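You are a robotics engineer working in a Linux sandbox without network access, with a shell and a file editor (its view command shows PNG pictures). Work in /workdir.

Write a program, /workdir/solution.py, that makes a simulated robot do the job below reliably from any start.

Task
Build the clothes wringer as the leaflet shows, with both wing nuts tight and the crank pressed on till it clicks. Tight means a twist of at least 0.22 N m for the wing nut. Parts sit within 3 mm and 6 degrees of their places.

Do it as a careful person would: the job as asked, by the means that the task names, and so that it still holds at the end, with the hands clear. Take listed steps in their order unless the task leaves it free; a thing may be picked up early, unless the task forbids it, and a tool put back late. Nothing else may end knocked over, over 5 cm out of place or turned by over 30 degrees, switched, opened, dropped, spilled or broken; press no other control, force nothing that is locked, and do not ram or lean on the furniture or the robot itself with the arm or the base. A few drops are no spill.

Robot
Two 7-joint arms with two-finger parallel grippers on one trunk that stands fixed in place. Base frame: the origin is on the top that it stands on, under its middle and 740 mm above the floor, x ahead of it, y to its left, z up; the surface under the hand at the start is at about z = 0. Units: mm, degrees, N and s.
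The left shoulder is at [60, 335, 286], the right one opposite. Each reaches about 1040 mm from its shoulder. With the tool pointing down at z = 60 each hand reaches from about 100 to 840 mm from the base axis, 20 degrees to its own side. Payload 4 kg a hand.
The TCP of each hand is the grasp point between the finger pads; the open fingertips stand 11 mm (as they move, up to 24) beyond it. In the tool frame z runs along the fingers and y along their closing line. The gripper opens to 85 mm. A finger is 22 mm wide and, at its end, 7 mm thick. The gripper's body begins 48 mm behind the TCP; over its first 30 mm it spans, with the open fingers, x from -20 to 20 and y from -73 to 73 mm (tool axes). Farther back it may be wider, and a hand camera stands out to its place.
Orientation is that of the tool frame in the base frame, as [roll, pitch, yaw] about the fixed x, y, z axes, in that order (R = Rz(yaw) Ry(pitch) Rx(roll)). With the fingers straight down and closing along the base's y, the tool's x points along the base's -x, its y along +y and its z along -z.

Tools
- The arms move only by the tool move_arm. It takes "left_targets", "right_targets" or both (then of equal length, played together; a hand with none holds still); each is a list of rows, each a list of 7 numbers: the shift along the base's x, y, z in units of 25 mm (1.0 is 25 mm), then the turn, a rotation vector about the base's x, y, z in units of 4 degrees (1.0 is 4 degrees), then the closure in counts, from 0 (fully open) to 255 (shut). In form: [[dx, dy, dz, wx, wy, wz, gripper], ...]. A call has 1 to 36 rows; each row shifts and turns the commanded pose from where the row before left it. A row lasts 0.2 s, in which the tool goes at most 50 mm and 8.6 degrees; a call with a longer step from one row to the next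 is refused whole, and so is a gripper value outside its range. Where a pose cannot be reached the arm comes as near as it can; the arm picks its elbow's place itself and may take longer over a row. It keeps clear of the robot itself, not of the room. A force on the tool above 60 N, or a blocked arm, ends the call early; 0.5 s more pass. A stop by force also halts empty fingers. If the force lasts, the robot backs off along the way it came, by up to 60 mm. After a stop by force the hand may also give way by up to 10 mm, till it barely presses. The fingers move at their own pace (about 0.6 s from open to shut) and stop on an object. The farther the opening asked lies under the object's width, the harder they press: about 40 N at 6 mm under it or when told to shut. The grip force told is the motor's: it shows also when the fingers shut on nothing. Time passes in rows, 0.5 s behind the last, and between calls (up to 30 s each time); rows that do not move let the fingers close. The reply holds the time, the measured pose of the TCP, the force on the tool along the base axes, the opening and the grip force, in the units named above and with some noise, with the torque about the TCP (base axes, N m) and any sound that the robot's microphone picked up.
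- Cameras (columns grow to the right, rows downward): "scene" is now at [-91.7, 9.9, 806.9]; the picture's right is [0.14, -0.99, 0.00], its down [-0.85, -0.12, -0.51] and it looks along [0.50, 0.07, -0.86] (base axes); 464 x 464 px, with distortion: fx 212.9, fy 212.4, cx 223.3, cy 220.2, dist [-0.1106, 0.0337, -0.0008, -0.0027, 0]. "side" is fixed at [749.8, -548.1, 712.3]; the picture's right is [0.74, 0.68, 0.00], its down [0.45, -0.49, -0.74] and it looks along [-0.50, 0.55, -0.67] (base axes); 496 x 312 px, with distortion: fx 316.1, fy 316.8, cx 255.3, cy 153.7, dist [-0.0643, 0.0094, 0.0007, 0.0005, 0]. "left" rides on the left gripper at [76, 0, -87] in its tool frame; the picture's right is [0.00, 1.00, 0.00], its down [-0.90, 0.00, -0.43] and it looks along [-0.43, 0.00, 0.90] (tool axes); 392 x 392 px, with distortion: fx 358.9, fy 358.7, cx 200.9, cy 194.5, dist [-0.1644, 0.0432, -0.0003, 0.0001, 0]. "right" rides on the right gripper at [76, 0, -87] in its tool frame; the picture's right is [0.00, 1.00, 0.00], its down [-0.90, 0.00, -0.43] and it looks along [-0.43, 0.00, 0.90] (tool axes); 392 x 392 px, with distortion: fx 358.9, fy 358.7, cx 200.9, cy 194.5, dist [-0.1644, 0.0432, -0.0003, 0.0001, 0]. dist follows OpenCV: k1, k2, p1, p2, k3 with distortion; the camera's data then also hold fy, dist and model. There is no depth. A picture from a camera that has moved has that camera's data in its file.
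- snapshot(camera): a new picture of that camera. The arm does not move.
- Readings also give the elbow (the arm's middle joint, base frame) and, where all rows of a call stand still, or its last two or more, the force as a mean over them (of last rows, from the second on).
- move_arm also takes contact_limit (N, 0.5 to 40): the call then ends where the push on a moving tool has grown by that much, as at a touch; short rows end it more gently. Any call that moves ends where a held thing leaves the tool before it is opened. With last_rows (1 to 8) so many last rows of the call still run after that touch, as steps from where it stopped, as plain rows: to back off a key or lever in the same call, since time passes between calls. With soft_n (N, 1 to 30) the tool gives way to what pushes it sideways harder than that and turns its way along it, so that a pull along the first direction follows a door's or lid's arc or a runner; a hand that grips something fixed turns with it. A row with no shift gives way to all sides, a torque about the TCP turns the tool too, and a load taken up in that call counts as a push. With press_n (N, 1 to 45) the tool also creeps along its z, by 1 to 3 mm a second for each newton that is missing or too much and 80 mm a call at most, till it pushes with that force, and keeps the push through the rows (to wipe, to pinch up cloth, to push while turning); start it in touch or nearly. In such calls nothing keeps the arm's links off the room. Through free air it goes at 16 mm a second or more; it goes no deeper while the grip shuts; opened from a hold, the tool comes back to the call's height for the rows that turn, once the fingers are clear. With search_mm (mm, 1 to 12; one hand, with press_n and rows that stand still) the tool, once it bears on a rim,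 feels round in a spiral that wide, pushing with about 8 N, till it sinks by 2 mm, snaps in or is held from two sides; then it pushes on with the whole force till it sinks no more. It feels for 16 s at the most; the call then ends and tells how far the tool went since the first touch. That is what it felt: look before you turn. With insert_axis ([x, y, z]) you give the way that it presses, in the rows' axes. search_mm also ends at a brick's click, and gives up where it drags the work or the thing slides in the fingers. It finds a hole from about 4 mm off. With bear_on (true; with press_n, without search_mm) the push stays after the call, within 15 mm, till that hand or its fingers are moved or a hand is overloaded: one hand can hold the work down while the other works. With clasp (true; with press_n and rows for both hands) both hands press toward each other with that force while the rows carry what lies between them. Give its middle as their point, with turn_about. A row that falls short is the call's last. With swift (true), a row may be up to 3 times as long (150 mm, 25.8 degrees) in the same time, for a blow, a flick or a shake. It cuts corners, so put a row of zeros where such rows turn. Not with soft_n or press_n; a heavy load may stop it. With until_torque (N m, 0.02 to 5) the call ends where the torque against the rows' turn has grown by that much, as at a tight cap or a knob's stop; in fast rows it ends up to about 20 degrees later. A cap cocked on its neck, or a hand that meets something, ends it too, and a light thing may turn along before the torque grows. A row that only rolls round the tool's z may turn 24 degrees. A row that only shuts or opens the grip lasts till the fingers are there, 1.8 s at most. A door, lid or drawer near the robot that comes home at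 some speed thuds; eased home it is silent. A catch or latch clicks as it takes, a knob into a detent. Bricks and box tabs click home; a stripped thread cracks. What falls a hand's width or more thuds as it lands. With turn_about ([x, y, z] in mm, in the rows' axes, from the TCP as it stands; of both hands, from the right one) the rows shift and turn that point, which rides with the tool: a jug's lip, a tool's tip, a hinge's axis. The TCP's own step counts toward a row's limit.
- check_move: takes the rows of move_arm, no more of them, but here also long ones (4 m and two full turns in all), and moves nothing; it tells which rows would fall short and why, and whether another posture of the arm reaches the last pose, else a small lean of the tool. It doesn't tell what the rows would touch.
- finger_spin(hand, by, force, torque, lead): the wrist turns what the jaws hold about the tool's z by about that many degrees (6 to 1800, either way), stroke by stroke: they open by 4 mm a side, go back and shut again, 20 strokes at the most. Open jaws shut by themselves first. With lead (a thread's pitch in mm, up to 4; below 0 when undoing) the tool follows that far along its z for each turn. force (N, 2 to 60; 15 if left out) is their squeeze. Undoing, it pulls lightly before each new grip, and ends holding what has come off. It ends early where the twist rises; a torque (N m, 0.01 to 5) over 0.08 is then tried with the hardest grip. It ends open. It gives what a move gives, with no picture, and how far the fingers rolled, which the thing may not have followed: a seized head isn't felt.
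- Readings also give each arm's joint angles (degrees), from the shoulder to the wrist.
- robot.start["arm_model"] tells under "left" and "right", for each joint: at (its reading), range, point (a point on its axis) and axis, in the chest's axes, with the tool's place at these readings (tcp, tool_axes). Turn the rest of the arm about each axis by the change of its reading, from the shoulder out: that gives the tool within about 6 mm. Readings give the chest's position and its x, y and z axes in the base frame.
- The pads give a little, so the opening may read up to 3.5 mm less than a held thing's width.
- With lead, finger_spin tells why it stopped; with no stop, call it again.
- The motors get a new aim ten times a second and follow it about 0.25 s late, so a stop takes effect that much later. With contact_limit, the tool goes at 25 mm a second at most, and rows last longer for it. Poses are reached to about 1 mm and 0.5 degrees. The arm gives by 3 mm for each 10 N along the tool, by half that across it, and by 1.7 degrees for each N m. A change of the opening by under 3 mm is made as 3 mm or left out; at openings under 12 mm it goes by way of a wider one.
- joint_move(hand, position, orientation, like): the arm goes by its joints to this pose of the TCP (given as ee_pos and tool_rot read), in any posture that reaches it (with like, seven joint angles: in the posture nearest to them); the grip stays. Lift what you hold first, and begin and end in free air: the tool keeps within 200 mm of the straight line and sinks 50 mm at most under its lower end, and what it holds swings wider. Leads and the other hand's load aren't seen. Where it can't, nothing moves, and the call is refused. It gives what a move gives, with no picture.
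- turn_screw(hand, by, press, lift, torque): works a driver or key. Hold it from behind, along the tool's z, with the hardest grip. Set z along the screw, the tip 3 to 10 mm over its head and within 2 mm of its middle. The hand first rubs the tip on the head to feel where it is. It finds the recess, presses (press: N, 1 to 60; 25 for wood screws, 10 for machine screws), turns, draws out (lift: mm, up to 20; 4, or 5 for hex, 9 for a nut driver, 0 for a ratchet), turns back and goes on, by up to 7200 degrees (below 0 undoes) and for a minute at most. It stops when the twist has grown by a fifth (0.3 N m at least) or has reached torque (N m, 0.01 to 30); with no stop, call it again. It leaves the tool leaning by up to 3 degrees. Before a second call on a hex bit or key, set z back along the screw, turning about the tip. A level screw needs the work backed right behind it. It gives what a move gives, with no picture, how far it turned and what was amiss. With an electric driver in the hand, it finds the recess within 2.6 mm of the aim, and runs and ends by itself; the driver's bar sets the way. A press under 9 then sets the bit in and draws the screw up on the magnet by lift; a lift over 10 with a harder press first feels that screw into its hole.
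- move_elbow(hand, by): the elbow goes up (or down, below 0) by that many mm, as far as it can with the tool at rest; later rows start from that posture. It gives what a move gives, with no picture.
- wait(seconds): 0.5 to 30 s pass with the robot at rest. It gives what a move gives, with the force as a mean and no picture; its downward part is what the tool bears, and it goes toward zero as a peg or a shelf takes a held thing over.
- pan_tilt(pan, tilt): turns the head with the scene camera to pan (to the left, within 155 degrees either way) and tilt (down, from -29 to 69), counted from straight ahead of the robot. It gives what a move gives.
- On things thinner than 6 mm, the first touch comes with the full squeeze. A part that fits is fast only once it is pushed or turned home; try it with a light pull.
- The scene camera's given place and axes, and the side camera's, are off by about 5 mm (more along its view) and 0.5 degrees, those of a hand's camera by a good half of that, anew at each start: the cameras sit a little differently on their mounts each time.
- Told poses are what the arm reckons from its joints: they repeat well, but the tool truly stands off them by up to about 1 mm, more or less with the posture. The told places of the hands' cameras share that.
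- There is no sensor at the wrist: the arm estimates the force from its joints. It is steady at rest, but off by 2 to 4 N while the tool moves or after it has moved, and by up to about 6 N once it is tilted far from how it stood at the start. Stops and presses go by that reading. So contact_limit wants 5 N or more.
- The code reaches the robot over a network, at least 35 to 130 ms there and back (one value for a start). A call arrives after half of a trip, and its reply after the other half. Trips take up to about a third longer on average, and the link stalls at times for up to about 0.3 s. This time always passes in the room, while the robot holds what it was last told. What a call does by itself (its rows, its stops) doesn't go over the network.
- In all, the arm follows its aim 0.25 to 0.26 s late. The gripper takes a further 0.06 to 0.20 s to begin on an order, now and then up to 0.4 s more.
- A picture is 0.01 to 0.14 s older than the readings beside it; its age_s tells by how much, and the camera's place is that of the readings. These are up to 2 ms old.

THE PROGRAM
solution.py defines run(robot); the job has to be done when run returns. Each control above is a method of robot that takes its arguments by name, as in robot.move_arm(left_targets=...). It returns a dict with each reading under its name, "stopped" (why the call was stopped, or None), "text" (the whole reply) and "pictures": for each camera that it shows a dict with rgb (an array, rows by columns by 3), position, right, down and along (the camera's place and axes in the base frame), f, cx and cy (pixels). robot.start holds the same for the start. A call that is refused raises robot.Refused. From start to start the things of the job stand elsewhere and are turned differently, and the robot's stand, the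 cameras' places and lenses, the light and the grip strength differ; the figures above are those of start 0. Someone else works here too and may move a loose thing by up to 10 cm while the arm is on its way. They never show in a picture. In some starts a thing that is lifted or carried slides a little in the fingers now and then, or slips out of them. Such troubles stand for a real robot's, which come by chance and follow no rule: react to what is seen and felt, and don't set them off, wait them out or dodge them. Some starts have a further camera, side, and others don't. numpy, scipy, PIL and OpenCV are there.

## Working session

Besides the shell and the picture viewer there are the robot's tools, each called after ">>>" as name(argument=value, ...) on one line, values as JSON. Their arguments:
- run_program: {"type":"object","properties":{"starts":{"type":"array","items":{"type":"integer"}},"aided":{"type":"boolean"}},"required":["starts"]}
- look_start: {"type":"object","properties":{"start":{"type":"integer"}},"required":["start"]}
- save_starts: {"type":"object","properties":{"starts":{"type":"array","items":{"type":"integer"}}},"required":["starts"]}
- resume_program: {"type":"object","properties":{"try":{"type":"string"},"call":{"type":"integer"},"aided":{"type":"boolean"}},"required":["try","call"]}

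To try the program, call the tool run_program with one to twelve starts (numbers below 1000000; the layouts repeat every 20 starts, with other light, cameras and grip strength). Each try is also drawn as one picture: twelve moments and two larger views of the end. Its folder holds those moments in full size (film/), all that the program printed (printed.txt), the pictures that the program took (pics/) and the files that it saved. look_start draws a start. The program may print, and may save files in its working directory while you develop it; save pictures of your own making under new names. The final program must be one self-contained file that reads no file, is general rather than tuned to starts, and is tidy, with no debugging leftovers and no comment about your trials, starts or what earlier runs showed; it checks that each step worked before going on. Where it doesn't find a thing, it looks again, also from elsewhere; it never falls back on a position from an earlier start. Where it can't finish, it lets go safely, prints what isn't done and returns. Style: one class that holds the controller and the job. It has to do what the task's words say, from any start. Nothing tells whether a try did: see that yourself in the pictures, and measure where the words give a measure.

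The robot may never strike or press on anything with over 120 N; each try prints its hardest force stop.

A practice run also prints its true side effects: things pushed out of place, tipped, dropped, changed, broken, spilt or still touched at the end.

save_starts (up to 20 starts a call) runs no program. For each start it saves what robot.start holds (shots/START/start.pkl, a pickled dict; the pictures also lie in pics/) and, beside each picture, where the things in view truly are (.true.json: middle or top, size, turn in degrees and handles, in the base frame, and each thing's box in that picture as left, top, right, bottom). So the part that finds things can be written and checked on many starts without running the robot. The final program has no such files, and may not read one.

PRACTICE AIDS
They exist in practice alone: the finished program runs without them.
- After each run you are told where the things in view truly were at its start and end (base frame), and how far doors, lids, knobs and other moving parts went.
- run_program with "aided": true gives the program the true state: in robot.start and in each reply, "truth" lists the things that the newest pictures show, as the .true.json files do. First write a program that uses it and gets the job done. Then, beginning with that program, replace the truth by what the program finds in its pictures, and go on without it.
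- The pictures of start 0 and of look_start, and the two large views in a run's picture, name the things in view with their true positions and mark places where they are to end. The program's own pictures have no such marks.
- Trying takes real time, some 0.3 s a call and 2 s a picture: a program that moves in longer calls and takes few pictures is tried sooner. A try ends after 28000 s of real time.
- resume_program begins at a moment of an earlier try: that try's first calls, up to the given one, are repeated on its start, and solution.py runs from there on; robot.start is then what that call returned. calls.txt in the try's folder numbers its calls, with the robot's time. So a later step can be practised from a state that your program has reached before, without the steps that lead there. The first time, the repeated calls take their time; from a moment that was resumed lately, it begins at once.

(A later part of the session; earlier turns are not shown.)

```bash
cd /workdir; cat src/3_vis.py
```

```text
# ---------------------------------------------------------------- pictures and fitting shapes to them

MERIT = np.array([1.0, 0.6, 0.0])  # the weights of edges and of colour


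def camera_of(picture):
    camera = np.eye(4)
    camera[:3] = np.c_[picture["right"], picture["down"], picture["along"], picture["position"]]
    return camera


def make_view(picture, tool, mount, opening, table):
    """A hand camera's picture, with the poses of the tool and the camera; table is the table's tint."""
    rgb = picture["rgb"].astype(np.float32)
    tone = cv2.GaussianBlur(rgb / 255, (0, 0), 0.7)
    view = SimpleNamespace(
        rgb=rgb, tool=tool, camera=tool @ mount, blockers=[(finger_shape(round(opening)), tool)],
        tint=tint(255 * tone) - table, likenesses={}, fingers=np.zeros(rgb.shape[:2], np.float32),
        slopes=[cv2.Scharr(tone, cv2.CV_32F, *order, scale=1 / 32) for order in ((1, 0), (0, 1))],
        level=cv2.GaussianBlur(norm(tone), (0, 0), 3) + 0.25 * np.median(norm(tone)),
        focal=np.array([picture["f"], picture.get("fy", picture["f"])]),
        centre=np.array([picture["cx"], picture["cy"]]), dist=np.array(picture.get("dist", np.zeros(5)), float))
    for solid in finger_solids(opening):
        pixels = project(view, apply(tool, solid[:, None] * 0.5 + solid * 0.5).reshape(-1, 3))
        cv2.fillConvexPoly(view.fingers, cv2.convexHull(pixels.astype(np.int32)), 1.0)
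    return view


def project(view, points, camera=None):
    """Pixels of base-frame points; points outside the field of view land far outside the picture."""
    local = apply(inv(view.camera if camera is None else camera), points)
    flat = local[..., :2] / np.maximum(local[..., 2:], 1.0)
    x, y = flat[..., 0], flat[..., 1]
    k1, k2, p1, p2, k3 = view.dist
    r2 = np.minimum(x * x + y * y, 1.2)
    bent = flat * (1 + r2 * (k1 + r2 * (k2 + r2 * k3)))[..., None]
    bent += np.stack([2 * p1 * x * y + p2 * (r2 + 2 * x * x), p1 * (r2 + 2 * y * y) + 2 * p2 * x * y], -1)
    return np.clip(bent * view.focal + view.centre, -3000, 3000)


def at_height(view, pixels, z):
    """Where the rays of these pixels meet the level z."""
    matrix = np.array([[view.focal[0], 0, view.centre[0]], [0, view.focal[1], view.centre[1]], [0, 0, 1]])
    flat = cv2.undistortPoints(np.array(pixels, float).reshape(-1, 1, 2), matrix, view.dist)[:, 0]
    rays = np.c_[flat, np.ones(len(flat))] @ view.camera[:3, :3].T
    return view.camera[:3, 3] + rays * (z - view.camera[2, 3]) / np.minimum(rays[:, 2:], -0.05)


def in_picture(view, pixels, margin=3):
    return np.all((pixels > margin) & (pixels < np.array(view.rgb.shape[1::-1]) - 1 - margin), axis=-1)


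def sample(image, pixels):
    pixels = pixels.astype(np.float32)
    return cv2.remap(image, pixels[..., 0], pixels[..., 1], cv2.INTER_LINEAR, borderMode=cv2.BORDER_REPLICATE)


def hidden(shape, pose, points, eye):
    """Which of the base-frame points the shape hides from the eye."""
    back = inv(pose)
    points, eye = apply(back, points), apply(back, eye)
    result = np.zeros(len(points), bool)
    for planes in shape.planes:
        near = points @ planes[:, :3].T + planes[:, 3] + 0.15
        rise = planes[:, :3] @ eye + planes[:, 3] + 0.15 - near
        cross = -near / np.where(np.abs(rise) < 1e-9, 1e-9, rise)
        result |= np.where(rise < 0, cross, 0).max(1).clip(0) < np.where(rise >= 0, cross, 1).min(1).clip(None, 1)
    return result


def in_sight(view, points, others):
    """Which of the points are in the picture and hidden neither by the fingers nor by the other things."""
    seen = in_picture(view, project(view, points))
    for shape, pose in [*view.blockers, *others]:
        seen[seen] = ~hidden(shape, pose, points[seen], view.camera[:3, 3])
    return seen


def seen_edges(view, shape, pose, others=()):
    """Edge points of the shape that the view shows: own-frame points, their pixels and normals in the picture."""
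    sight = apply(inv(pose), view.camera[:3, 3]) - shape.point
    front_a, front_b = (sight * shape.face_a).sum(1) > 0, (sight * shape.face_b).sum(1) > 0
    index = np.flatnonzero((front_a != front_b) | (front_a & shape.sharp))
    index = index[in_sight(view, apply(pose, shape.point[index]), [(shape, pose), *others])]
    points = shape.point[index]
    pixels = project(view, apply(pose, points))
    along = project(view, apply(pose, points + shape.tangent[index])) - pixels
    keep = norm(along) > 0.25 * view.focal[0] / norm(sight[index])
    return points[keep], pixels[keep], (along[:, ::-1] * [1, -1] / norm(along)[:, None].clip(1e-6))[keep]


def edge_strength(view, pixels, normals):
    """Colour change across the given normals, less the change along the edge."""
    right, down = (sample(slope, pixels) for slope in view.slopes)
    nx, ny = normals[..., :1], normals[..., 1:]
    return (norm(right * nx + down * ny) - 0.7 * norm(down * nx - right * ny)).clip(0)


def nearest_edges(view, pixels, normals, reach):
    """Distance along each normal to the picture's best edge within reach, and a weight for it."""
    steps = np.arange(-reach - 1, reach + 1.01, 0.5)
    strength = edge_strength(view, pixels[:, None] + steps[:, None] * normals[:, None], normals[:, None])
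    strength /= sample(view.level, pixels[:, None])
    before, middle, after = strength[:, :-2], strength[:, 1:-1], strength[:, 2:]
    merit = np.where((middle >= before) & (middle > after), middle / (middle + 0.02), 0)
    best = (merit * np.exp(-0.5 * (steps[1:-1] / (0.8 * reach)) ** 2)).argmax(1)
    before, middle, after, merit = (a[np.arange(len(best)), best] for a in (before, middle, after, merit))
    fraction = 0.5 * (before - after) / np.minimum(before - 2 * middle + after, -1e-6)
    return steps[1:-1][best] + 0.5 * fraction.clip(-1, 1), merit ** 2


def fit(scene, slack, start=None, reaches=(8, 6, 4, 3, 2, 2)):
    """Finds the numbers for which scene(numbers), a list of (view, camera pose, shape, pose, other things),
    lies on the pictures' edges. slack is how far each number may be from zero."""
    slack = np.array(slack, float)
    numbers = np.zeros(len(slack)) if start is None else np.array(start, float)
    for reach in reaches:
        marks = []
        for view, camera, shape, pose, others in scene(numbers):
            view.camera = camera
            points, pixels, normals = seen_edges(view, shape, pose, others)
            offset, weight = nearest_edges(view, pixels, normals, reach) if len(points) else (np.zeros(0),) * 2
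            marks.append((points, pixels + offset[:, None] * normals, normals, weight))

        def misses(values):
            return np.concatenate([((project(view, apply(pose, points), camera) - found) * normals).sum(1)
                                   for (view, camera, _, pose, _), (points, found, normals, _)
                                   in zip(scene(values), marks)])

        weight = np.concatenate([mark[3] for mark in marks])
        miss = misses(numbers)
        slope = np.stack([(misses(numbers + 0.01 * unit) - miss) / 0.01 for unit in np.eye(len(slack))], 1)
        step = np.zeros(len(slack))
        for _ in range(5):
            trust = 0.25 * weight / (1 + ((miss + slope @ step) / (0.3 * reach)) ** 2)
            step = -np.linalg.solve(slope.T @ (slope * trust[:, None]) + np.diag(slack ** -2.0),
                                    slope.T @ (miss * trust) + numbers / slack ** 2)
        numbers = numbers + step
    return numbers


def edge_hits(view, shape, pose, others):
    """For each of the shape's visible edge points, whether it lies on an edge of the picture."""
    _, pixels, normals = seen_edges(view, shape, pose, others)
    offset, weight = nearest_edges(view, pixels, normals, 2) if len(pixels) else (np.zeros(0),) * 2
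    return (np.abs(offset) < 1.2) & (weight > 0.15)


def agreement(view, shape, pose, others=()):
    """Share of the shape's visible edges that the picture shows."""
    hits = edge_hits(view, shape, pose, others)
    return hits.sum() / max(len(hits), 16)


def tint(rgb):
    """Logarithms of red over green, of blue over green and of green."""
    red, green, blue = np.moveaxis(np.log(rgb + 4), -1, 0)
    return np.stack([red - green, blue - green, green], -1)


def nearness(tints, anchors):
    return np.max([np.exp(-0.5 * (((tints - anchor) / (0.06, 0.08, 0.35)) ** 2).sum(-1)) for anchor in anchors], axis=0)


def commonest_tint(rgb):
    tints = tint(cv2.GaussianBlur(rgb.astype(np.float32), (0, 0), 1.5)).reshape(-1, 3)
    commonest = np.median(tints, axis=0)
    for _ in range(10):
        commonest = np.average(tints, axis=0, weights=nearness(tints, [commonest]))
    return commonest


def likeness(view, colours):
    """For each pixel, how surely it has one of these tints, which are counted from the table's."""
    if id(colours) not in view.likenesses:
        wanted = nearness(view.tint, colours)
        share = wanted / (wanted + nearness(view.tint, WOOD) + 0.03)
        view.likenesses[id(colours)] = (share * (view.fingers < 0.5)).astype(np.float32)
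    return view.likenesses[id(colours)]


def evidence(views, part, pose, others):
    """The shares of the part's visible edges and of its colour that the pictures show at this pose, and the number
    of these edge points."""
    core = apply(pose, part.core)
    hits = np.concatenate([edge_hits(view, part, pose, others) for view in views])
    tints = np.concatenate([sample(likeness(view, part.colours), project(view, core[None]))[0, in_sight(view, core, others)]
                            for view in views])
    return np.array([hits.sum() / max(len(hits), 30), tints.sum() / max(len(tints), 20), max(len(hits), 30)])


def outline_match(view, like, rest, points):
    """How well the likeness fills the outline and stays out of its surroundings; points are rows of rest.points."""
    pixels = project(view, points)
    seen = in_picture(view, pixels) & (sample(view.fingers, pixels) < 0.5)
    value = sample(like, pixels) * seen
    on, off = rest.on, ~rest.on
    return (value[:, on].sum(1) / np.maximum(seen[:, on].sum(1), 0.8 * on.sum())
            - 0.7 * value[:, off].sum(1) / np.maximum(seen[:, off].sum(1), 1))


def refine(views, shape, pose, slack, others=(), reaches=(8, 6, 4, 3, 2, 2)):
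    """The pose near the given one that fits the pictures best."""
    return about(pose, fit(lambda n: [(v, v.camera, shape, about(pose, n), others) for v in views], slack, reaches=reaches))


def best_pose(views, part, starts, slack, others, twins=()):
    """The pose near any of the starts that the pictures bear out best. Given several pictures, the best poses are
    also shaken out of any false fit, and tried with the twins, turns that leave the outline much the same."""
    def polished(start):
        pose = start @ nudge(fit(lambda n: [(v, v.camera, part, start @ nudge(n), others) for v in views], slack))
        edges, colour, count = evidence(views, part, pose, others)
        return (edges - 0.5) * count / usual + MERIT[1] * colour, pose

    usual = evidence(views, part, starts[0], others)[2]
    rng, ranking = np.random.default_rng(0), [polished(start) for start in starts]
    for _ in range(3 if len(views) > 1 else 0):
        ranking = sorted(ranking, key=lambda entry: -entry[0])[:4]
        ranking += [polished(pose @ change) for _, pose in ranking
                    for change in [*twins, *map(nudge, rng.normal(0, slack, (4, 6)))]]
    return max(ranking, key=lambda entry: entry[0])[1]


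def make_thing(name, pose, odd=False):
    """A loose part; odd means that it leans on something or can roll."""
    part = PARTS[name]
    return SimpleNamespace(name=name, part=part, pose=pose, odd=odd, middle=apply(pose, part.core.mean(0)),
                           rest=max(part.rests, key=lambda rest: rest.pose[2, :3] @ pose[2, :3]))


def tilt_slack(thing):
    return 120 / thing.part.radius if thing.odd or thing.part is CRANK else 0.2


def settled(thing):
    """The thing's pose without any tilt that the way it rests does not allow."""
    if thing.odd:
        return thing.pose
    yaw = heading((thing.pose @ inv(thing.rest.pose))[:3, 0])
    return shift(*thing.pose[:3, 3]) @ turn(Z, yaw) @ shift(*-thing.rest.pose[:3, 3]) @ thing.rest.pose


def relocate(views, thing, others, moves=((0, 0, 0),), sink=1.0):
    """Renews a loose thing's pose, trying it at each of the moves; gives how well the last picture agrees.
    A small thing's height shows poorly, so it is drawn toward the nearest floor."""
    tilt = tilt_slack(thing)
    poses = [refine(views, thing.part, shift(*move) @ settled(thing), [3, 3, sink, tilt, tilt, 4], others) for move in moves]
    thing.pose = max(poses, key=lambda pose: sum(agreement(view, thing.part, pose, others) for view in views))
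    if len(views) > 1 and thing.part.radius < 30:
        errors = LEVELS - apply(thing.pose, thing.part.corners)[:, 2].min()
        weights, sight = np.exp(-errors ** 2 / 2), (views[-1].camera - thing.pose)[:3, 3]
        thing.pose = shift(*sight / sight[2] * 0.8 * (errors @ weights) / (weights.sum() + 0.02)) @ thing.pose
    return agreement(views[-1], thing.part, thing.pose, others)


def guesses(view, like, rest, pixel, floor):
    """The poses near a pixel at which the outline matches best: for each fitting turn one, or a row of three."""
    centre = at_height(view, [pixel], floor + rest.middle[2])[0]
    steps = np.linspace(-1, 1, 5 if rest.radius < 60 else 9) * (2 + 0.15 * rest.radius)
    shifts = np.array([centre + (a, b, 0) for a in steps for b in steps])
    yaws = np.linspace(0, 360, int(24 + 0.4 * rest.radius) // 2 * 2, endpoint=False)
    turned = [turn(Z, yaw) @ shift(*-rest.middle) for yaw in yaws]
    points = np.array([apply(t, rest.points) for t in turned])[:, None] + shifts[:, None]
    match = outline_match(view, like, rest, points.reshape(-1, OUTLINE_POINTS, 3)).reshape(len(yaws), -1)
    best = match.max(1)
    peaks = np.flatnonzero((best >= np.roll(best, 1)) & (best > np.roll(best, -1)))
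    return [(best[i], shift(*shifts[match[i].argmax()]) @ turned[i] @ rest.pose @ shift(along), rest)
            for i in peaks[np.argsort(-best[peaks])][:5] for along in ((0,) if rest.radius < 60 else (0, -8, 8))]


def search(view, name, others, floor, near=None):
    """Sightings of a part that lies loose at about this height, anywhere or near a point; the others are known."""
    part = PARTS[name]
    like = likeness(view, part.colours).copy()
    for pixels in (project(view, apply(pose, shape.point)) for shape, pose in others if shape is LEAFLET):
        if in_picture(view, pixels).any():
            cv2.fillConvexPoly(like, cv2.convexHull(pixels[norm(pixels) < 3000].astype(np.int32)), 0.0)
    size = 0.55 * part.radius * view.focal[0] / max(view.camera[2, 3] - floor, 100)
    mass = cv2.GaussianBlur(cv2.resize(like, None, fx=0.5, fy=0.5, interpolation=cv2.INTER_AREA), (0, 0), size / 2)
    rows, columns = np.nonzero((mass == cv2.dilate(mass, np.ones((9, 9)))) & (mass > 0.05))
    pixels = 2 * np.c_[columns, rows][np.argsort(-mass[rows, columns])] + 0.5
    if len(pixels):
        points = at_height(view, pixels, floor + 17)
        close = near is None or norm((points - near)[:, :2]) < 35 + 0.4 * part.radius
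        pixels = pixels[in_sight(view, points, others) & close]
    sightings = []
    for pixel in pixels[:10]:
        options = [guess for rest in part.rests for guess in guesses(view, like, rest, pixel, floor)]
        for match, pose, rest in options:
            if match > max(0.2, *(0.6 * option[0] for option in options)):
                thing = make_thing(name, refine([view], part, pose, [4, 4, 1, 0.3, 0.3, 8], reaches=(6, 4, 3, 2, 2)))
                points = apply(thing.pose @ inv(rest.pose), rest.points)
                match = agreement(view, part, thing.pose, others) + 0.6 * outline_match(view, like, rest, points[None])[0]
                shown = in_sight(view, points[rest.on], others).mean()
                thing.score = match * min(shown + 0.15, 1) + 0.1 * (len(part.rests) > 1 and rest is part.rests[0])
                sightings.append(thing)
    return sorted(sightings, key=lambda sighting: -sighting.score)


def triangulated(views, eye, thing):
    """A sighting moved along the line from the eye, and a long one pitched, till its outline fits all the views."""
    sight = (eye - thing.middle) / norm(eye - thing.middle)
    pitches = (0, 6, -6, 14, -14, 24, -24, 36, -36) if thing.part.radius > 60 else (0,)
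    poses = [shift(*thing.middle + distance * sight) @ turn(level(thing.pose)[:3, 1], pitch) @ shift(*-thing.middle) @ thing.pose
             for pitch in pitches for distance in range(-24, 25, 3)]
    points = np.array([apply(pose @ inv(thing.rest.pose), thing.rest.points) for pose in poses])
    return poses[np.argmax(sum(outline_match(view, likeness(view, thing.part.colours), thing.rest, points) for view in views))]


def righted(name, pose):
    """Of the poses at which the part looks the same, the most upright."""
    twins = range(0, 360, 1) if "roller" in name else (0, 180) if "block" in name else (0,)
    return max((pose @ turn(X, roll) for roll in twins), key=lambda twin: twin[2, 2])


def locate(views, name, others, floors, near):
    """The loose part near a point, however it lies, from pictures taken from several sides; None if it is not there."""
    part, starts = PARTS[name], []
    for view, floor in product(views, floors):
        for thing in search(view, name, others, floor, near)[:8]:
            starts += [thing.pose, triangulated(views, view.camera[:3, 3], thing)]
    starts = sorted(starts, key=lambda pose: -evidence(views, part, pose, others) @ MERIT)[:30]
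    if not starts:
        return None
    tilt, flip = 3 + 200 / part.radius, shift(z=np.ptp(part.corners[:, 2]) + 2 * part.corners[:, 2].min()) @ turn(X, 180)
    pose = best_pose(views, part, starts, [2 + part.radius / 40, 2, 2, tilt, tilt / 1.5, tilt / 1.5], others, [flip])
    thing = make_thing(name, righted(name, pose))
    thing.shown = evidence(views, part, pose, others)  #DEV
    askew = norm(apply(settled(thing), part.corners) - apply(thing.pose, part.corners)).max()
    thing.odd = askew > 1.8 or part is NUT and thing.rest is not part.rests[0]
    shown = evidence(views, part, pose, others)
    return thing if shown @ MERIT > 0.8 and shown[2] > 0.25 * evidence(views, part, pose, ())[2] else None


def track_frame(views, frame, built):
    """The pose of the frame, which stood at this one and may have been pushed; built lists its (part, place)s."""
    def fitted(pose):
        return [(part, pose @ place) for part, place in built]

    def match(view, pose):
        points = apply(frame, FRAME.core)
        bare = ~np.any([hidden(*other, points, view.camera[:3, 3]) for other in fitted(frame)] + [points[:, 2] < 0], axis=0)
        pixels = project(view, apply(pose, FRAME.core[bare]) + shifts[:, None])
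        seen = in_picture(view, pixels) & (sample(view.fingers, pixels) < 0.5)
        return ((sample(likeness(view, FRAME.colours), pixels) - 0.4) * seen).sum(1)

    shifts, starts = np.array(list(product(range(-114, 115, 6), range(-114, 115, 6), [0]))), []
    for turned in (frame @ turn(Z, yaw) for yaw in range(-32, 33, 4)):
        matches = sum(match(view, turned) for view in views)
        starts.append((matches.max(), shift(*shifts[matches.argmax()]) @ turned))
    starts = [frame] + [start for _, start in sorted(starts, key=lambda entry: -entry[0])[:3]]
    poses = [refine(views, FRAME, start, [4, 4, 0.01, 0.01, 0.01, 3], fitted(start)) for start in starts]
    shown = [evidence(views, FRAME, pose, fitted(pose))[0] for pose in poses]
    return poses[np.argmax(shown)] if max(shown) > 0.45 else None


def find_leaflet(views):
    """The leaflet's stand as a list of one obstacle: a wide pale face whose foot is turned to the robot."""
    grid = np.stack(np.meshgrid(np.arange(100, 700, 4.0), np.arange(-700, 700, 4.0), 0, indexing="ij"), -1)[:, :, 0]
    pale = np.full(grid.shape[:2], np.nan, np.float32)
    for view in views:
        pixels = project(view, grid)
        seen = in_picture(view, pixels) & (sample(view.fingers, pixels) < 0.5)
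        pale[seen] = np.fmax(pale, sample(likeness(view, PAPER), pixels))[seen]
    band = cv2.blur(np.nan_to_num(pale, nan=0.4), (105, 5))
    rise = band[5:] - 0.7 * band[:-5]
    row, column = np.unravel_index(rise.argmax(), rise.shape)
    return [(LEAFLET, shift(*grid[row + 2, column]))] if rise.max() > 0.5 else []


def in_hand(view, part, held, others=()):
    """The part's pose in the tool's frame, near the given one: it can sink and tip between the pads."""
    axes = shift(z=15) @ turn(Y, np.degrees(np.arctan2(-view.tool[2, 0], -view.tool[2, 2])))

    def moved(six):
        return axes @ nudge(six) @ inv(axes) @ held
    return moved(fit(lambda six: [(view, view.camera, part, view.tool @ moved(six), others)], [0.8, 0.3, 3, 0.3, 2, 0.4],
                     reaches=(12, 10, 8, 6, 4, 3, 2, 2)))
```

```bash
cd /workdir; cat src/1_geo.py src/0_dev.py; cat src/2_parts.py
```

```text
"""Builds the clothes wringer with two arms and their hand cameras."""
from contextlib import suppress
from functools import cache
from itertools import product, takewhile
from types import SimpleNamespace

import cv2
import numpy as np
from scipy.spatial import ConvexHull
from scipy.spatial.transform import Rotation

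X, Y, Z = np.eye(3)


# ---------------------------------------------------------------- poses (4 x 4, mm and degrees)

def shift(x=0.0, y=0.0, z=0.0):
    pose = np.eye(4)
    pose[:3, 3] = x, y, z
    return pose


def turn(axis, angle=1.0):
    pose = np.eye(4)
    pose[:3, :3] = Rotation.from_rotvec(np.multiply(axis, angle), degrees=True).as_matrix()
    return pose


def nudge(six):
    """Pose from a shift and a rotation vector."""
    return shift(*six[:3]) @ turn(six[3:])


def about(pose, six):
    """The pose shifted and turned about its own origin, along the base's axes."""
    return shift(*(pose[:3, 3] + six[:3])) @ turn(six[3:]) @ shift(*-pose[:3, 3]) @ pose


def six_of(pose):
    return np.r_[pose[:3, 3], Rotation.from_matrix(pose[:3, :3]).as_rotvec(degrees=True)]


def inv(pose):
    return np.linalg.inv(pose)


def apply(pose, points):
    return np.asarray(points, float) @ pose[:3, :3].T + pose[:3, 3]


def norm(v):
    return np.linalg.norm(v, axis=-1)


def heading(v):
    return np.degrees(np.arctan2(v[1], v[0]))


def level(pose):
    """The pose with its z axis upright."""
    return shift(*pose[:3, 3]) @ turn(Z, heading(pose[:3, 0]))


def wrap(angle, period=360.0):
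    return (angle + period / 2) % period - period / 2


# ---------------------------------------------------------------- shapes made of convex solids

def box(x, y, z):
    return np.array([(a, b, c) for a in x for b in y for c in z], float)


def lathe(axis, profile, at=(0, 0, 0), sides=24):
    """Round solid about a coordinate axis; the profile lists (place on the axis, radius)."""
    angle = np.arange(sides) * 2 * np.pi / sides
    rings = [np.c_[np.full(sides, s), r * np.cos(angle), r * np.sin(angle)] for s, r in profile]
    return np.roll(np.vstack(rings), axis, axis=1) + at


def slab(axis, span, outline):
    """A convex outline in the other two coordinates, drawn out along a coordinate axis."""
    return np.array([np.insert(np.array(p, float), axis, s) for s in span for p in outline])


def mirrored(solids, *signs):
    return list(solids) + [s * sign for sign in signs for s in solids]


def depth_in(planes, points):
    """How far the points lie inside the deepest solid (negative outside)."""
    return np.max([-(points @ p[:, :3].T + p[:, 3]).max(-1) for p in planes], axis=0)


def make_shape(solids, spacing=2.5, rounded=(0, 0, 0)):
    """Bounding planes of the solids and sample points on their edges, save those along the direction rounded."""
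    planes, samples = [], []
    for corners in solids:
        hull = ConvexHull(corners)
        normal = hull.equations[:, :3]
        planes.append(np.unique(hull.equations.round(5), axis=0))
        for i, neighbours in enumerate(hull.neighbors):
            for k, j in enumerate(neighbours):
                if j > i and normal[i] @ normal[j] < 0.9999:
                    a, b = corners[np.delete(hull.simplices[i], k)]
                    count = max(1, round(norm(b - a) / spacing))
                    for t in (np.arange(count) + 0.5) / count:
                        samples.append(np.r_[a + t * (b - a), (b - a) / norm(b - a), normal[i], normal[j]])
    point, tangent, face_a, face_b = np.split(np.array(samples), 4, axis=1)
    sharp = (face_a * face_b).sum(1) < 0.85
    angle = (np.arange(12) + 0.5)[:, None, None] * np.pi / 6
    ring = point + 0.2 * (np.cos(angle) * face_a + np.sin(angle) * np.cross(tangent, face_a))
    filled = (depth_in(planes, ring) > 0).sum(0)
    keep = (filled < 12) & ~(sharp & (filled == 6)) & (abs(tangent @ rounded) < 0.9)
    return SimpleNamespace(planes=planes, point=point[keep], tangent=tangent[keep], face_a=face_a[keep],
                           face_b=face_b[keep], sharp=sharp[keep], corners=np.vstack(solids))
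import pickle as _pk, time as _t, os as _os
np.set_printoptions(precision=2, suppress=True, linewidth=200)
def log(*a):
    with open('log.txt', 'a') as f: f.write(' '.join(' '.join(map(str,a)).split()).replace('[ ','[')+'\n')
class Spy:
    """numbers the calls, logs them and keeps the truth"""
    def __init__(s, r, n=0):
        s.r = r; s.start = r.start; s.Refused = r.Refused; s.n = n; s.truth = r.start.get('truth'); s.t0=_t.time(); s.quiet=False; s.seen={}; s.fuse=None
    def __getattr__(s, name):
        def f(**k):
            s.n += 1
            if name == 'move_arm' and s.fuse is not None and _W.load and 'contact_limit' not in k:
                rows = k[_W.hand + '_targets']
                if s.fuse < len(rows):
                    del rows[s.fuse + 4:]
                    for r in rows[s.fuse:]: r[6] = max(r[6] - 50, 0)
                    rows.append([0] * 6 + [rows[-1][6]]); del rows[36:]; s.fuse = None; s.seen = {}; log('INJECTED DROP')
                else: s.fuse -= len(rows)
            try: o = getattr(s.r, name)(**k)
            except s.Refused as e: s.n -= 1; log('REFUSED', name, e); raise
            if name == 'snapshot':
                s.truth = o.get('truth'); s.pic = o['pictures'][k['camera']]
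                for t in s.truth or []: s.seen[t['name'], tuple(np.round(np.array(t['centre'])/15))] = t
                log(f'#{s.n} snap', k['camera'])
            elif name == 'check_move': log(f'#{s.n} check', o['text'])
            else:
                h = k.get('hand') or ('left' if 'left_targets' in k else 'right')
                opt = {a: b for a, b in k.items() if 'targets' not in a and a != 'hand' and name != 'joint_move'}
                extra = [l for l in o['text'].split('\n') if l and not l.startswith(('time','left_','right_','chest','head','left joints','right joints','stopped')) and name!='move_elbow']
                log(f"#{s.n} t{o['time']:.0f}/{_t.time()-s.t0:.0f} {name if name!='move_arm' else len(k[h+'_targets'])} {h[0]}", opt or '', np.array(o[h+'_ee_pos']), np.array(o[h+'_tool_rot']), 'F', np.array(o.get(h+'_mean force', o[h+'_contact_force'])), 'T', np.array(o[h+'_torque']), 'o', o[h+'_opening'], o[h+'_grip_force'], 'j', np.round(o[h+'_joint angles']).astype(int), (o['stopped'] or '')[:110], extra or '')
            return o
        return f
def overlay(view, items, tag, others=(), scale=2):
    im = cv2.resize(view.rgb.clip(0, 255).astype(np.uint8), None, fx=scale, fy=scale, interpolation=cv2.INTER_CUBIC)
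    for i, (shape, pose) in enumerate(items):
        for q in seen_edges(view, shape, pose, items[:i] + items[i+1:] + list(others))[1]:
            cv2.circle(im, tuple(int(round(x)) for x in (q + 0.5) * scale - 0.5), 1, (0, 255, 255) if i else (255, 0, 255), -1)
    cv2.imwrite(tag + '.jpg', im[::-1, ::-1, ::-1])
    _pk.dump(dict(rgb=view.rgb.astype(np.uint8), tool=view.tool, camera=view.camera, focal=view.focal, centre=view.centre, dist=view.dist, poses=[p for _, p in items],
                  opening=_W.reading('opening'), table=tint(255*cv2.GaussianBlur(view.rgb/255,(0,0),0.7))[9,9]-view.tint[9,9], truth=_W.robot.truth, frame=_W.frames.get(_W.hand), nbuilt=len(_W.built), hand=_W.hand), open(tag + '.pkl', 'wb'))
def overlays(views, name, pose, tag, near):
    tag = f'o{_W.robot.n:03d}_{tag}'; ims = []
    for view in views:
        im = cv2.resize(view.rgb.clip(0, 255).astype(np.uint8), None, fx=1.5, fy=1.5, interpolation=cv2.INTER_CUBIC)
        for q in seen_edges(view, PARTS[name], pose, _W.assembly())[1]: im[tuple(np.round((q[::-1] + 0.5) * 1.5 - 0.5).astype(int))] = (255, 0, 255)
        ims.append(im[::-1, ::-1, ::-1])
    cv2.imwrite(tag + '.jpg', np.hstack(ims))
    _pk.dump(dict(views=[dict(rgb=v.rgb.astype(np.uint8), tool=v.tool, camera=v.camera, focal=v.focal, centre=v.centre, dist=v.dist, opening=_W.reading('opening'), table=_W.table[_W.hand], poses=[]) for v in views],
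                  name=name, pose=pose, near=near, truth=_W.robot.truth, frame=_W.frames[_W.hand], nbuilt=len(_W.built), fixtures=[p for _, p in _W.fixtures[len(ROBOT):]]), open(tag + '.mv', 'wb'))
def keep(w, tag):
    d = {k: v for k, v in vars(w).items() if k not in ('robot', 'state', 'todo', 'built', 'loose', 'fixtures', 'latest')}
    d['done'] = len(w.built); d['leaflet'] = [p for _, p in w.fixtures[len(ROBOT):]]
    d['latest'] = {h: SimpleNamespace(rgb=np.zeros(v.rgb.shape, np.uint8), focal=v.focal, centre=v.centre, dist=v.dist) for h, v in w.latest.items()}
    d['loose'] = [(t.name, t.pose, t.odd) for t in w.loose]
    _pk.dump(d, open(f'state_{w.robot.n}.pkl', 'wb')); log('==== KEEP', tag, w.robot.n)
def restore(w, path):
    d = _pk.load(open(path, 'rb')); n = d.pop('done')
    w.todo = STEPS[n:]; w.built = [(s.part, s.seat) for s in STEPS[:n]]; w.fixtures = ROBOT + [(LEAFLET, p) for p in d.pop('leaflet')]
    w.loose = [make_thing(*t) for t in d.pop('loose')]
    w.clicked = False; vars(w).update(d); w.robot.n = int(path.split('_')[-1][:-4])
def truly(w, name, pose):
    ts = [t for t in (w.robot.truth or []) if t['name'].replace('wringer ', '') in ([name] if name else PARTS) and (name or 'frame' not in t['name'])]
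    if not ts: return ''
    t = min(ts, key=lambda t: norm((true_pose(t) - pose)[:3, 3]))
    return f"TRUE {t['centre']} y{t['yaw']} t{t['tilt']} d{pose[:3, :3].T @ (true_pose(t) - pose)[:3, 3]}"
def dev_run(robot):
    global _W
    import traceback
    robot = Spy(robot)
    if RESUME:
        w = _W = Wringer.__new__(Wringer); w.robot = robot; restore(w, RESUME)
        w.state = robot.r.wait(seconds=0.5); robot.n += 1
    else: w = _W = Wringer(robot)
    try: w.build()
    except Exception: log(traceback.format_exc()); print(traceback.format_exc())
    log('END', w.state['time'])
def true_pose(t):
    n = t['name']; P = shift(*t['centre']) @ turn(Z, t['yaw'])
    if n == 'wringer frame': return P @ shift(z=-101)
    if n == 'drip pan': return P @ shift(z=-11)
    if 'block' in n: return P
    if n == 'crank roller': return P @ turn(Z, 90) @ shift(x=-18)
    if n == 'top roller': return P @ turn(Z, 90)
    if n == 'leaf spring': return P @ shift(z=-9)
    if n == 'top bar': return P @ shift(z=-8)
    if n == 'wing nut': return P @ turn(X, t['tilt']) @ shift(z=-11.5)
    if n == 'wringer crank': return P @ turn(Z, -90) @ turn(X, 90) @ shift(-35, 0, 24)
    return P


# ---------------------------------------------------------------- the wringer's parts and the hand

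HALF_TURN = turn(Z, 180)
DOWN = np.diag([-1.0, 1.0, -1.0, 1.0])
SIDE = {"left": 1, "right": -1}
TRAVEL = 290.0
UPRIGHT, STUD_Y, FRAME_TOP, STUD_TOP = 95.0, 18.0, 165.8, 202.0
FLOORS = (3.0, 35.0, 70.0, 110.0, 146.0, 182.0)  # heights at which loose parts are looked for
LEVELS = np.array([0.0, 4.0, 11.5, 16.8, 182.0])  # table, tray, the frame's foot, drip pan, top bar
OUTLINE_POINTS = 233
ASKEW = 3.0  # the cost of putting a part down in a way that leaves it to be turned over


def frame_solids():
    cheek = slab(0, (88.4, 101.6), [(6.85, 11.5), (37.3, 11.5), (27.9, FRAME_TOP), (9.45, FRAME_TOP), (6.85, 160.8)])
    sill = box((88.4, 101.6), (-6.85, 6.85), (11.5, 44))
    stud = lathe(2, [(FRAME_TOP, 3.8), (STUD_TOP, 3.8)], (UPRIGHT, STUD_Y, 0))
    return [box((-122, 122), (-55, 55), (2, 11.5))] + mirrored([cheek, cheek * [1, -1, 1], sill, stud], [-1, -1, 1])


def pan_solids():
    walls = [slab(axis, (-half, half), [(inner, 0), (inner + 0.5, 0), (inner + 2.3, 3.5), (inner + 2.3, 22), (inner, 22)])
             for axis, half, inner in ((0, 70, 27), (1, 24.3, 72.8))]
    return [box((-72.8, 72.8), (-27, 27), (0, 2))] + mirrored(walls, [-1, -1, 1])


def block_solids(half):
    flange = box((8.15, 12.6), (-12.8, 12.8), (-half, half))
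    return [box((-8.15, 8.15), (-6, 6), (-half, half))] + mirrored([flange], [-1, 1, 1])


ROLLER = [lathe(0, [(-79.7, 18.5), (-78.2, 20), (78.2, 20), (79.7, 18.5)], sides=32)]
COLLAR = lathe(0, [(122.3, 9), (127.5, 9)])


def shaft(end):
    return lathe(0, [(-110, 5), (end, 5)])


def spring_solids():
    def leaf(a, b, half):
        return slab(1, (-half, half), [a, b, (b[0], b[1] + 3.5), (a[0], a[1] + 3.5)])
    arm = [leaf((18, 13.6), (50.5, 8.4), 13), leaf((50.5, 8.4), (84.8, 0.5), 13), leaf((84.8, 0), (106, 0), 5.6)]
    return [leaf((-18, 13.6), (18, 13.6), 13)] + mirrored(arm, [-1, 1, 1])


def bar_solids():
    hole_rims = lathe(2, [(-0.3, 4.65), (16.3, 4.65)], (UPRIGHT, STUD_Y, 0), 16)
    return [box((-110, 110), (-29, 29), (0, 16))] + mirrored([hole_rims], [-1, -1, 1])


def nut_solids():
    wing = slab(1, (-1.8, 1.8), [(7.2, 2.6), (11.5, 2.6), (19.5, 12.2), (19.9, 21.1), (12.9, 22.7), (7.2, 12)])
    bore_rim = lathe(2, [(11, 4.3), (12.3, 4.3)], sides=12)
    return [lathe(2, [(0, 9), (12, 9)]), bore_rim] + mirrored([wing], [-1, 1, 1])


def crank_solids():
    handle = lathe(0, [(25, 6.9), (32.3, 10.2), (63.8, 12.3), (70, 7.9)], (0, 0, -47.9))
    return [lathe(0, [(0, 11.85), (25, 11.85)]), box((16.2, 25), (-6.1, 6.1), (-54.2, -9)), handle]


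def tip_reach(opening):
    """How far the fingertips stand beyond the TCP."""
    return np.sqrt(57.15 ** 2 - (opening / 2 - 5.2) ** 2) - 32.4


def pad_solids(opening):
    tip = tip_reach(opening)
    outline = [(-10.9, tip - 37.3), (10.9, tip - 37.3), (10.9, tip - 3.3), (8.1, tip), (-8.1, tip), (-10.9, tip - 3.3)]
    return mirrored([slab(1, (opening / 2, opening / 2 + 6.6), outline)], [1, -1, 1])


def finger_solids(opening):
    tip, inner = tip_reach(opening), opening / 2
    links = np.vstack([box((-13.5, 13.5), (inner, inner + 14), [tip - 37]),
                       box((-20, 20), (inner, max(inner + 31, 62)), [-48])])
    return mirrored([box((-11, 11), (inner, inner + 7.5), (tip - 37, tip)), links], [1, -1, 1])


@cache
def hand_shape(opening):
    tip, inner = tip_reach(opening), opening / 2
    knuckle = np.array([min(63 + inner / 4, 68), -67 - inner / 2])
    links = slab(0, (-13.5, 13.5), [(inner, tip - 37), (inner + 14, tip - 37), (inner + 31.5, tip - 46), knuckle,
                                    knuckle - (4, 7), (inner, -60)])
    return make_shape(mirrored([finger_solids(opening)[0], links], [1, -1, 1]) + [
        box((-20, 20), (-42, 42), (-95, -42)), lathe(2, [(-90, 38), (-170, 46), (-350, 50)], sides=12),
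        box((-53, -30), (-25, 25), (-118, -78)), box((58, 102), (-25, 25), (-115, -80)),
        box((0, 84), (-45, 45), (-160, -110))], 6)


@cache
def finger_shape(opening):
    """The fingers with a margin, as they hide things from the hand's camera."""
    return make_shape([solid + np.sign(solid - solid.mean(0)) * [1, 0.5, 1] for solid in finger_solids(opening)], 50)


def gap(a, pose_a, b, pose_b):
    """About how far apart two shapes are, up to 30; negative where they overlap."""
    between = inv(pose_a) @ pose_b
    nearest = 30.0
    for shape, points in ((a, apply(between, b.point)), (b, apply(inv(between), a.point))):
        points = points[np.all((points > shape.corners.min(0) - 30) & (points < shape.corners.max(0) + 30), axis=1)]
        if len(points):
            nearest = min(nearest, -depth_in(shape.planes, points).max())
    return nearest


def grounded(shape, pose):
    """The pose raised or lowered till the shape touches the level z = 0."""
    return shift(z=-apply(pose, shape.corners)[:, 2].min()) @ pose


def make_rest(shape, body, up):
    """A way to lie on a level top, with points on and around the body for matching its outline."""
    pose = grounded(shape, turn(Rotation.align_vectors([Z], [up])[0].as_rotvec(degrees=True)))
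    corners = apply(pose, np.vstack(body))
    low, high = corners.min(0), corners.max(0)
    margin = 4 + 0.04 * norm(high - low)
    lattice = np.arange(OUTLINE_POINTS)[:, None] * [1, 144, 0] / OUTLINE_POINTS % 1
    spots = (low - margin + lattice * (high - low + 2 * margin)) * [1, 1, 0]
    columns = spots[:, None] + np.arange(high[2], 0, -1.0)[:, None] * Z
    filled = depth_in(shape.planes[:len(body)], apply(inv(pose), columns)) > -0.3
    points, on = columns[np.arange(OUTLINE_POINTS), filled.argmax(1)], filled.any(1)
    points[~on, 2] = np.median(points[on, 2])
    return SimpleNamespace(pose=pose, points=points, on=on, radius=norm((high - low)[:2]) / 2,
                           middle=points[on].mean(0))


def make_part(body, colours, ups=(Z,), trim=(), **edges):
    """A shape with the tints of its body (see tint), points inside the body, and the directions that can point up
    when it lies loose, the usual one first."""
    part = make_shape([*body, *trim], **edges)
    part.colours = np.array(colours)
    part.rests = [make_rest(part, body, up) for up in ups]
    part.radius = part.rests[0].radius
    points = np.random.default_rng(0).uniform(np.vstack(body).min(0), np.vstack(body).max(0), (4000, 3))
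    part.core = points[depth_in(part.planes[:len(body)], points) > 0.4][:200]
    return part


WOOD = np.array([(0.0, 0.0, 0.1), (0.05, -0.08, -0.4)])
PAPER = [(-0.14, 0.2, 0.25), (-0.14, 0.2, -0.2)]
GLARE = (-0.23, 0.29, 0.8)
GREEN = [(-0.42, 0.12, -0.25), (-0.27, 0.08, -0.5)]
BRASS = [(0.08, -0.47, -0.1), (0.0, -0.35, 0.45), (-0.17, -0.12, 0.75), (-0.21, 0.22, 0.8)]
PARTS = {
    "frame": make_part(frame_solids(), GREEN),
    "drip pan": make_part(pan_solids(), [(-0.18, 0.25, 0.0), (-0.18, 0.27, 0.55), GLARE], (Z, -Z, Y), rounded=Z),
    "bearing block": make_part(block_solids(11), BRASS, (Z, X, Y), spacing=1.5),
    "crank roller": make_part(ROLLER, [(-0.14, 0.13, 0.5), GLARE], trim=[shaft(146), COLLAR]),
    "top roller": make_part(ROLLER, [(0.42, 0.07, -0.3), (0.25, 0.1, 0.0)], trim=[shaft(110)]),
    "pressure block": make_part(block_solids(14), [(0.11, 0.07, -0.6), (0.05, 0.15, -0.25)], (Z, X, Y), spacing=1.5),
    "leaf spring": make_part(spring_solids(), [(-0.25, 0.38, -0.45), (-0.22, 0.33, 0.1)], (Z, -Z, Y)),
    "top bar": make_part(bar_solids(), [(0.16, -0.13, -0.05), (0.1, 0.03, 0.25), (-0.05, 0.16, 0.4), GLARE], (Z, -Z, Y)),
    "wing nut": make_part(nut_solids(), BRASS, (Z, (0.32, 0.95, 0), (-0.32, 0.95, 0), (0, 0.85, -0.53)), spacing=1.5),
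    "crank": make_part(crank_solids()[:2], GREEN, [(0.09, side, 0.055) for side in (1, -1)], crank_solids()[2:],
                       spacing=1.5),
}
FRAME, NUT, CRANK = PARTS["frame"], PARTS["wing nut"], PARTS["crank"]
STUD = make_shape([lathe(2, [(0, 3.8), (20, 3.8)])], 1.0)
SPIGOT = make_shape([COLLAR, lathe(0, [(127.5, 6), (144.8, 6), (146, 4.9)])], 1.0)
LEAFLET = make_shape([slab(1, (-215, 215), [(-5, 0), (192, 0), (134, 268)])], 10)
ROBOT = [(make_shape([box((-30, 45), (-30, 30), (0, 800))], 10), shift()),
         *[(make_shape([lathe(2, [(0, 48), (300, 48)], sides=12)], 10), shift(60, y)) for y in (335, -335)],
         (make_shape([box((-300, 900), (-900, 900), (-100, 0))], 200), shift())]


# ---------------------------------------------------------------- the steps of the leaflet

def make_holds(width, yaws, depth, offsets=(0,), leans=(10, 20, 0, -10, -20), squeeze=8, lying=shift(), cost=0.0):
    """Tool poses in a part's own frame, with the fingertips at a depth and at an offset toward the camera.
    A positive lean makes the camera look more steeply down. The first offset and lean are the best."""
    return [SimpleNamespace(
        tool=lying @ turn(Z, yaw) @ shift(-offset, 0, depth) @ DOWN @ turn(Y, lean) @ shift(z=-tip_reach(width)),
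        width=width, squeeze=squeeze, cost=cost + abs(offset - offsets[0]) / 150 + abs(lean - leans[0]) / 100)
        for yaw, offset, lean in product(yaws, offsets, leans)]


def make_pinches(width, at, across=Y, offsets=(0,), squeeze=8, cost=0.0):
    """Holds from all round, with the fingertips at a point and closing along a direction."""
    lying = shift(*at) @ turn(Rotation.align_vectors([across], [Y])[0].as_rotvec(degrees=True))
    return [hold for lean in range(-180, 180, 15)
            for hold in make_holds(width, ENDS, 0, offsets, [lean], squeeze, lying, cost)]


def block_pinches(half):
    return [hold for width, across in ((26, X), (26, Y), (2 * half, Z)) for hold in make_pinches(width, (0, 0, 0), across)]


def make_lies(name, rolls=(), pitches=(), upright=1):
    """Poses in which a part can be let go on a level top, each with a cost: upright, tilted so little that it
    settles upright, or, as the last choice, in another way that it can rest."""
    part = PARTS[name]
    tilts = [turn(axis, sign * angle) for axis, angles in ((X, rolls), (Y, pitches)) for angle in angles for sign in (1, -1)]
    return ([(0.0 if i < upright else ASKEW, rest.pose) for i, rest in enumerate(part.rests)]
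            + [(1.3 - tilt[2, 2], grounded(part, tilt)) for tilt in tilts])


def make_step(name, seat, holds, catch, turns=(shift(), HALF_TURN), lifts=(0,), axis=Z, guide=None,
              ways=(shift(),), play=(1.5, 1.5, 1.5, 1, 1, 1), proof=(0.5, 0.3)):
    """A part and its seat in the frame. It goes in along the axis with one of the turns, and the fit gets close at
    the distance catch. lifts are heights from which it may slide home by itself; guide is a (shape, place in the
    frame) to aim by. Once in, it is looked for at each of the ways from its seat, give or take the play;
    proof is the least share of its edges and of its colour that has to show."""
    return SimpleNamespace(name=name, part=PARTS[name], seat=seat, holds=holds, catch=catch, turns=turns,
                           lifts=lifts, axis=axis, guide=guide, ways=ways, play=play, proof=proof)


ENDS, SIDES = (0, 180), (90, 270)
AXLE = shift(z=72.7)
ROLLER_PLAY = 4.0
LENGTHWISE = (5, 1.5, 1.5, 1, 1, 1)
NUT_SEAT, NUT_THREAD, NUT_FORK = 182.0, 8.0, 22.0
ROLLER_HOLDS = make_holds(40, ENDS, -9, (20, 12, 4, -4, -12, -20, -28))
NUT_HOLDS = make_holds(40, SIDES, 5, leans=(0, 10, -10, 20, -20))
CRANK_HOLDS = [make_holds(9, [180 + side], -5, leans=[0], lying=shift(20.6, 0, -24.6) @ turn(X, side))[0]
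               for side in (90, -90)]
HANDLE, HANDLE_WIDTH = (56, 0, -47.9), 24
HANDLE_HOLDS = make_holds(HANDLE_WIDTH, ENDS, -5, leans=(0, -15, -30))
ROLLED_HOLDS = [hold for roll, depth in product(range(-45, 46, 15), (-9, -3))
                for hold in make_holds(40, ENDS, depth, (0, 20, -20, 40, -40), (0, 20, -20), lying=turn(X, roll))]
FACE_HOLDS = [hold for depth, aside, lean in ((3.5, 0, 0), (5.3, 5.5, 18), (5.3, -5.5, -18)) for up in (90, -90)
              for hold in make_holds(12, ENDS, depth, [aside], [lean], lying=shift(z=6) @ turn(X, up))]
HANDLING = {  # for a part that lies awkwardly: the holds to take it by, and the ways to put it down
    "drip pan": (make_pinches(58, (0, 0, 11), Y, (0, 30, -30, 58, -58), 3)
                 + [hold for y in (16, -16) for hold in make_pinches(22, (0, y, 11), Z, (0, 40, -40), 3)],
                 make_lies("drip pan", (25, 45, 60), (25, 45, 60))),
    "bearing block": (block_pinches(11), make_lies("bearing block", [20], [20]) + [(0.0, shift(z=11) @ turn(X, 180))]),
    "crank roller": (ROLLED_HOLDS, make_lies("crank roller", (15, 30, 45))),
    "top roller": (ROLLED_HOLDS, make_lies("top roller", (15, 30, 45))),
    "pressure block": (block_pinches(14), make_lies("pressure block", [20], [20]) + [(0.0, shift(z=14) @ turn(X, 180))]),
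    "leaf spring": ([hold for z in (5, 12.5) for hold in make_pinches(26, (0, 0, z), Y, (0, 30, -30, 60, -60))]
                    + make_pinches(4, (0, 0, 15.3), Z), make_lies("leaf spring", (20, 40), (25, 45, 60))),
    "top bar": (make_pinches(58, (0, 0, 8), Y, (0, 40, -40, 90, -90))
                + [hold for y in (12, -12) for hold in make_pinches(16, (0, y, 8), Z, (0, 40, -40))],
                make_lies("top bar", (25, 45, 60), (25, 45, 60))),
    "wing nut": (FACE_HOLDS + make_pinches(18, (0, 0, 5), cost=1) + make_pinches(40, (0, 0, 12), X, cost=2),
                 make_lies("wing nut", [37])),
    "crank": ([hold for roll in range(-60, 61, 30) for hold in make_pinches(24, (12, 0, 0), turn(X, roll)[:3, 2])]
              + make_pinches(22, (45, 0, -47.9), Z), make_lies("crank", upright=2)),
}
STEPS = [
    make_step("drip pan", shift(z=15), make_holds(58, ENDS, 10, range(12, -33, -4), squeeze=3), 5, play=LENGTHWISE),
    *[make_step("bearing block", shift(x, 0, 56), make_holds(26, SIDES, 2, (0, 4, -4)), 121, lifts=range(24, 90, 4))
      for x in (UPRIGHT, -UPRIGHT)],
    make_step("crank roller", AXLE, ROLLER_HOLDS, 17, [shift()], play=LENGTHWISE),
    make_step("top roller", shift(z=112.3), ROLLER_HOLDS, 59, play=LENGTHWISE),
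    *[make_step("pressure block", shift(x, 0, 131.5), make_holds(26, SIDES, 5, (0, 4, -4)), 49)
      for x in (UPRIGHT, -UPRIGHT)],
    make_step("leaf spring", shift(z=145.5), make_holds(26, ENDS, 5, (10, 0, -10)), 21, play=LENGTHWISE),
    make_step("top bar", shift(z=166), make_holds(58, ENDS, 5, (15, 5), (20, 10, 0, -10)), 36),
    *[make_step("wing nut", shift(*stud, NUT_SEAT + NUT_THREAD), NUT_HOLDS, 12, [turn(Z, a) for a in range(0, 360, 20)],
                guide=(STUD, shift(*stud, NUT_SEAT)), play=(0.5, 0.5, 2, 0.3, 0.3, 8),
                ways=[shift(z=z) @ turn(Z, a) for z in (-1, -6) for a in range(0, 180, 20)])
      for stud in ((UPRIGHT, STUD_Y), (-UPRIGHT, -STUD_Y))],
    make_step("crank", AXLE @ shift(128.2), CRANK_HOLDS, 18,
              [turn(X, side * roll) for roll in (60, 56, 52, 46, 40) for side in (1, -1)], axis=X,
              guide=(SPIGOT, AXLE), play=(2.5, 1.5, 0.3, 6, 6, 0.5), proof=(0.56, 0.05),
              ways=[turn(X, a) for a in range(-96, 97, 8)]),
]
POKES = [(0, 0), (1, 0), (-1, 0), (0, 1), (0, -1), (2, 0), (-2, 0), (1.2, 1.2), (-1.2, -1.2), (1.2, -1.2),
         (-1.2, 1.2), (0, 2), (0, -2), (3, 0), (-3, 0)]


@cache
def firm_holds(name):
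    """Those of a part's HANDLING holds in which both pads bear on it and the rest of the hand is clear of it."""
    def firm(hold):
        x, y, z = apply(inv(hold.tool), PARTS[name].point).T
        between = y[(abs(x) < 10) & (abs(z - tip_reach(hold.width) + 18) < 15)]
        return (len(between) and min(between.max(), -between.min()) > hold.width / 2 - 2.5
                and gap(hand_shape(hold.width + 11), hold.tool, PARTS[name], shift()) > 2.5)

    return list(filter(firm, HANDLING[name][0]))


def rough_holds(thing):
    """Holds from any direction on a part that is hemmed in; it turns between the pads as they shut."""
    part, holds = thing.part, []
    points, core = apply(thing.pose, part.point), apply(thing.pose, part.core)
    spots = [core[abs(part.core[:, 0] - x) < 20].mean(0) for x in ((0, 35, -35, 65, -65) if part.radius > 60 else [0])]
    for spot, yaw, lean, roll in product(spots, range(0, 360, 20), (0, 30, -30), (0, 15, -15)):
        tip = shift(*spot - 3 * Z) @ turn(Z, yaw) @ DOWN @ turn(Y, lean) @ turn(X, roll)
        x, y, _ = apply(inv(tip), points).T
        y = y[abs(x) < 12]
        width = round(np.ptp(y))
        if width < 73:
            tool = tip @ shift(0, y.min() + width / 2, -tip_reach(0.75 * width))
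            lowest = apply(tool, box((-9, 9), (-width / 2 - 7, width / 2 + 7), [tip_reach(0.75 * width)]))[:, 2].min()
            tool = shift(z=max(points[:, 2].min() + 1.5 - lowest, 0)) @ tool
            x, _, z = apply(inv(tool), core).T
            share = np.mean(z[abs(x) < 12] < tip_reach(width))
            if share > 0.25:
                holds.append(SimpleNamespace(tool=inv(thing.pose) @ tool, width=width, squeeze=width,
                                             cost=1 - share + width / 40 + norm(spot - thing.middle) / 60))
    return holds


# ---------------------------------------------------------------- the arms' reach

def lean_of(pose):
    """Rotation vector that leans a tool from pointing straight down to this pose."""
    axis = np.cross(-Z, pose[:3, 2])
    return axis / max(norm(axis), 1e-9) * np.degrees(np.arctan2(norm(axis), -pose[2, 2]))


def yaw_of(pose):
    return heading((turn(-lean_of(pose)) @ pose @ DOWN)[:3, 0])


def tool_at(point, yaw, lean=(0, 0, 0)):
    return shift(*point) @ turn(lean) @ turn(Z, yaw) @ DOWN


def overhead(point, yaw):
    """The tool pose at which the hand's camera is at the point and looks straight down."""
    return tool_at(point, yaw) @ turn(Y, 25) @ shift(-76, 0, 87)


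def wrist_from_shoulder(hand, pose):
    return apply(pose, [0, 0, -310]) - [60, 332 * SIDE[hand], 286]


def easy_yaw(hand, pose):
    """The yaw at which the last joint is near the middle of its range."""
    return heading(wrist_from_shoulder(hand, pose)) + 175 * SIDE[hand]


def strain(hand, pose):
    """How awkward a pose is for the arm: about 1 where a joint reaches its end or the arm nears the robot."""
    wrist = wrist_from_shoulder(hand, pose)
    span = norm(wrist)
    if not 250 < span < 705:
        return 10.0
    out = np.r_[wrist[:2], 0] / norm(wrist[:2])
    pitch = np.arcsin(wrist[2] / span) - np.arccos((span ** 2 + 314 ** 2 - 421 ** 2) / (2 * span * 314))
    bend = np.degrees(np.arccos((np.cos(pitch) * out + np.sin(pitch) * Z) @ pose[:3, 2]))
    roll = abs(wrap(yaw_of(pose) - easy_yaw(hand, pose)))
    shoulder = np.array([60, 332 * SIDE[hand]])
    to_mast = norm(shoulder + np.clip(-shoulder @ out[:2], 0, norm(wrist[:2])) * out[:2])
    to_body = max(min(to_mast, norm(wrist[:2] + [0, 2 * shoulder[1]]) - 35), 75)
    return (roll / 200) ** 6 + (bend / 115) ** 16 + (235 / span) ** 10 + (span / 720) ** 12 + (95 / to_body) ** 10


def effort(hand, pose):
    """How awkward it is to come down to a pose, and to work at its lean."""
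    if pose[2, 2] > -0.3:
        return 10.0
    raised = shift(z=max(TRAVEL - pose[2, 3], 0)) @ pose
    return strain(hand, pose) + 0.15 * min(strain(hand, raised), 3) + 0.6 * (1 + pose[2, 2])


def backed(tool, distance):
    """The tool moved up, as far as that slides its pads along what is between them."""
    way = Z - tool[2, 1] * tool[:3, 1]
    return shift(*distance * way / norm(way)) @ tool
```

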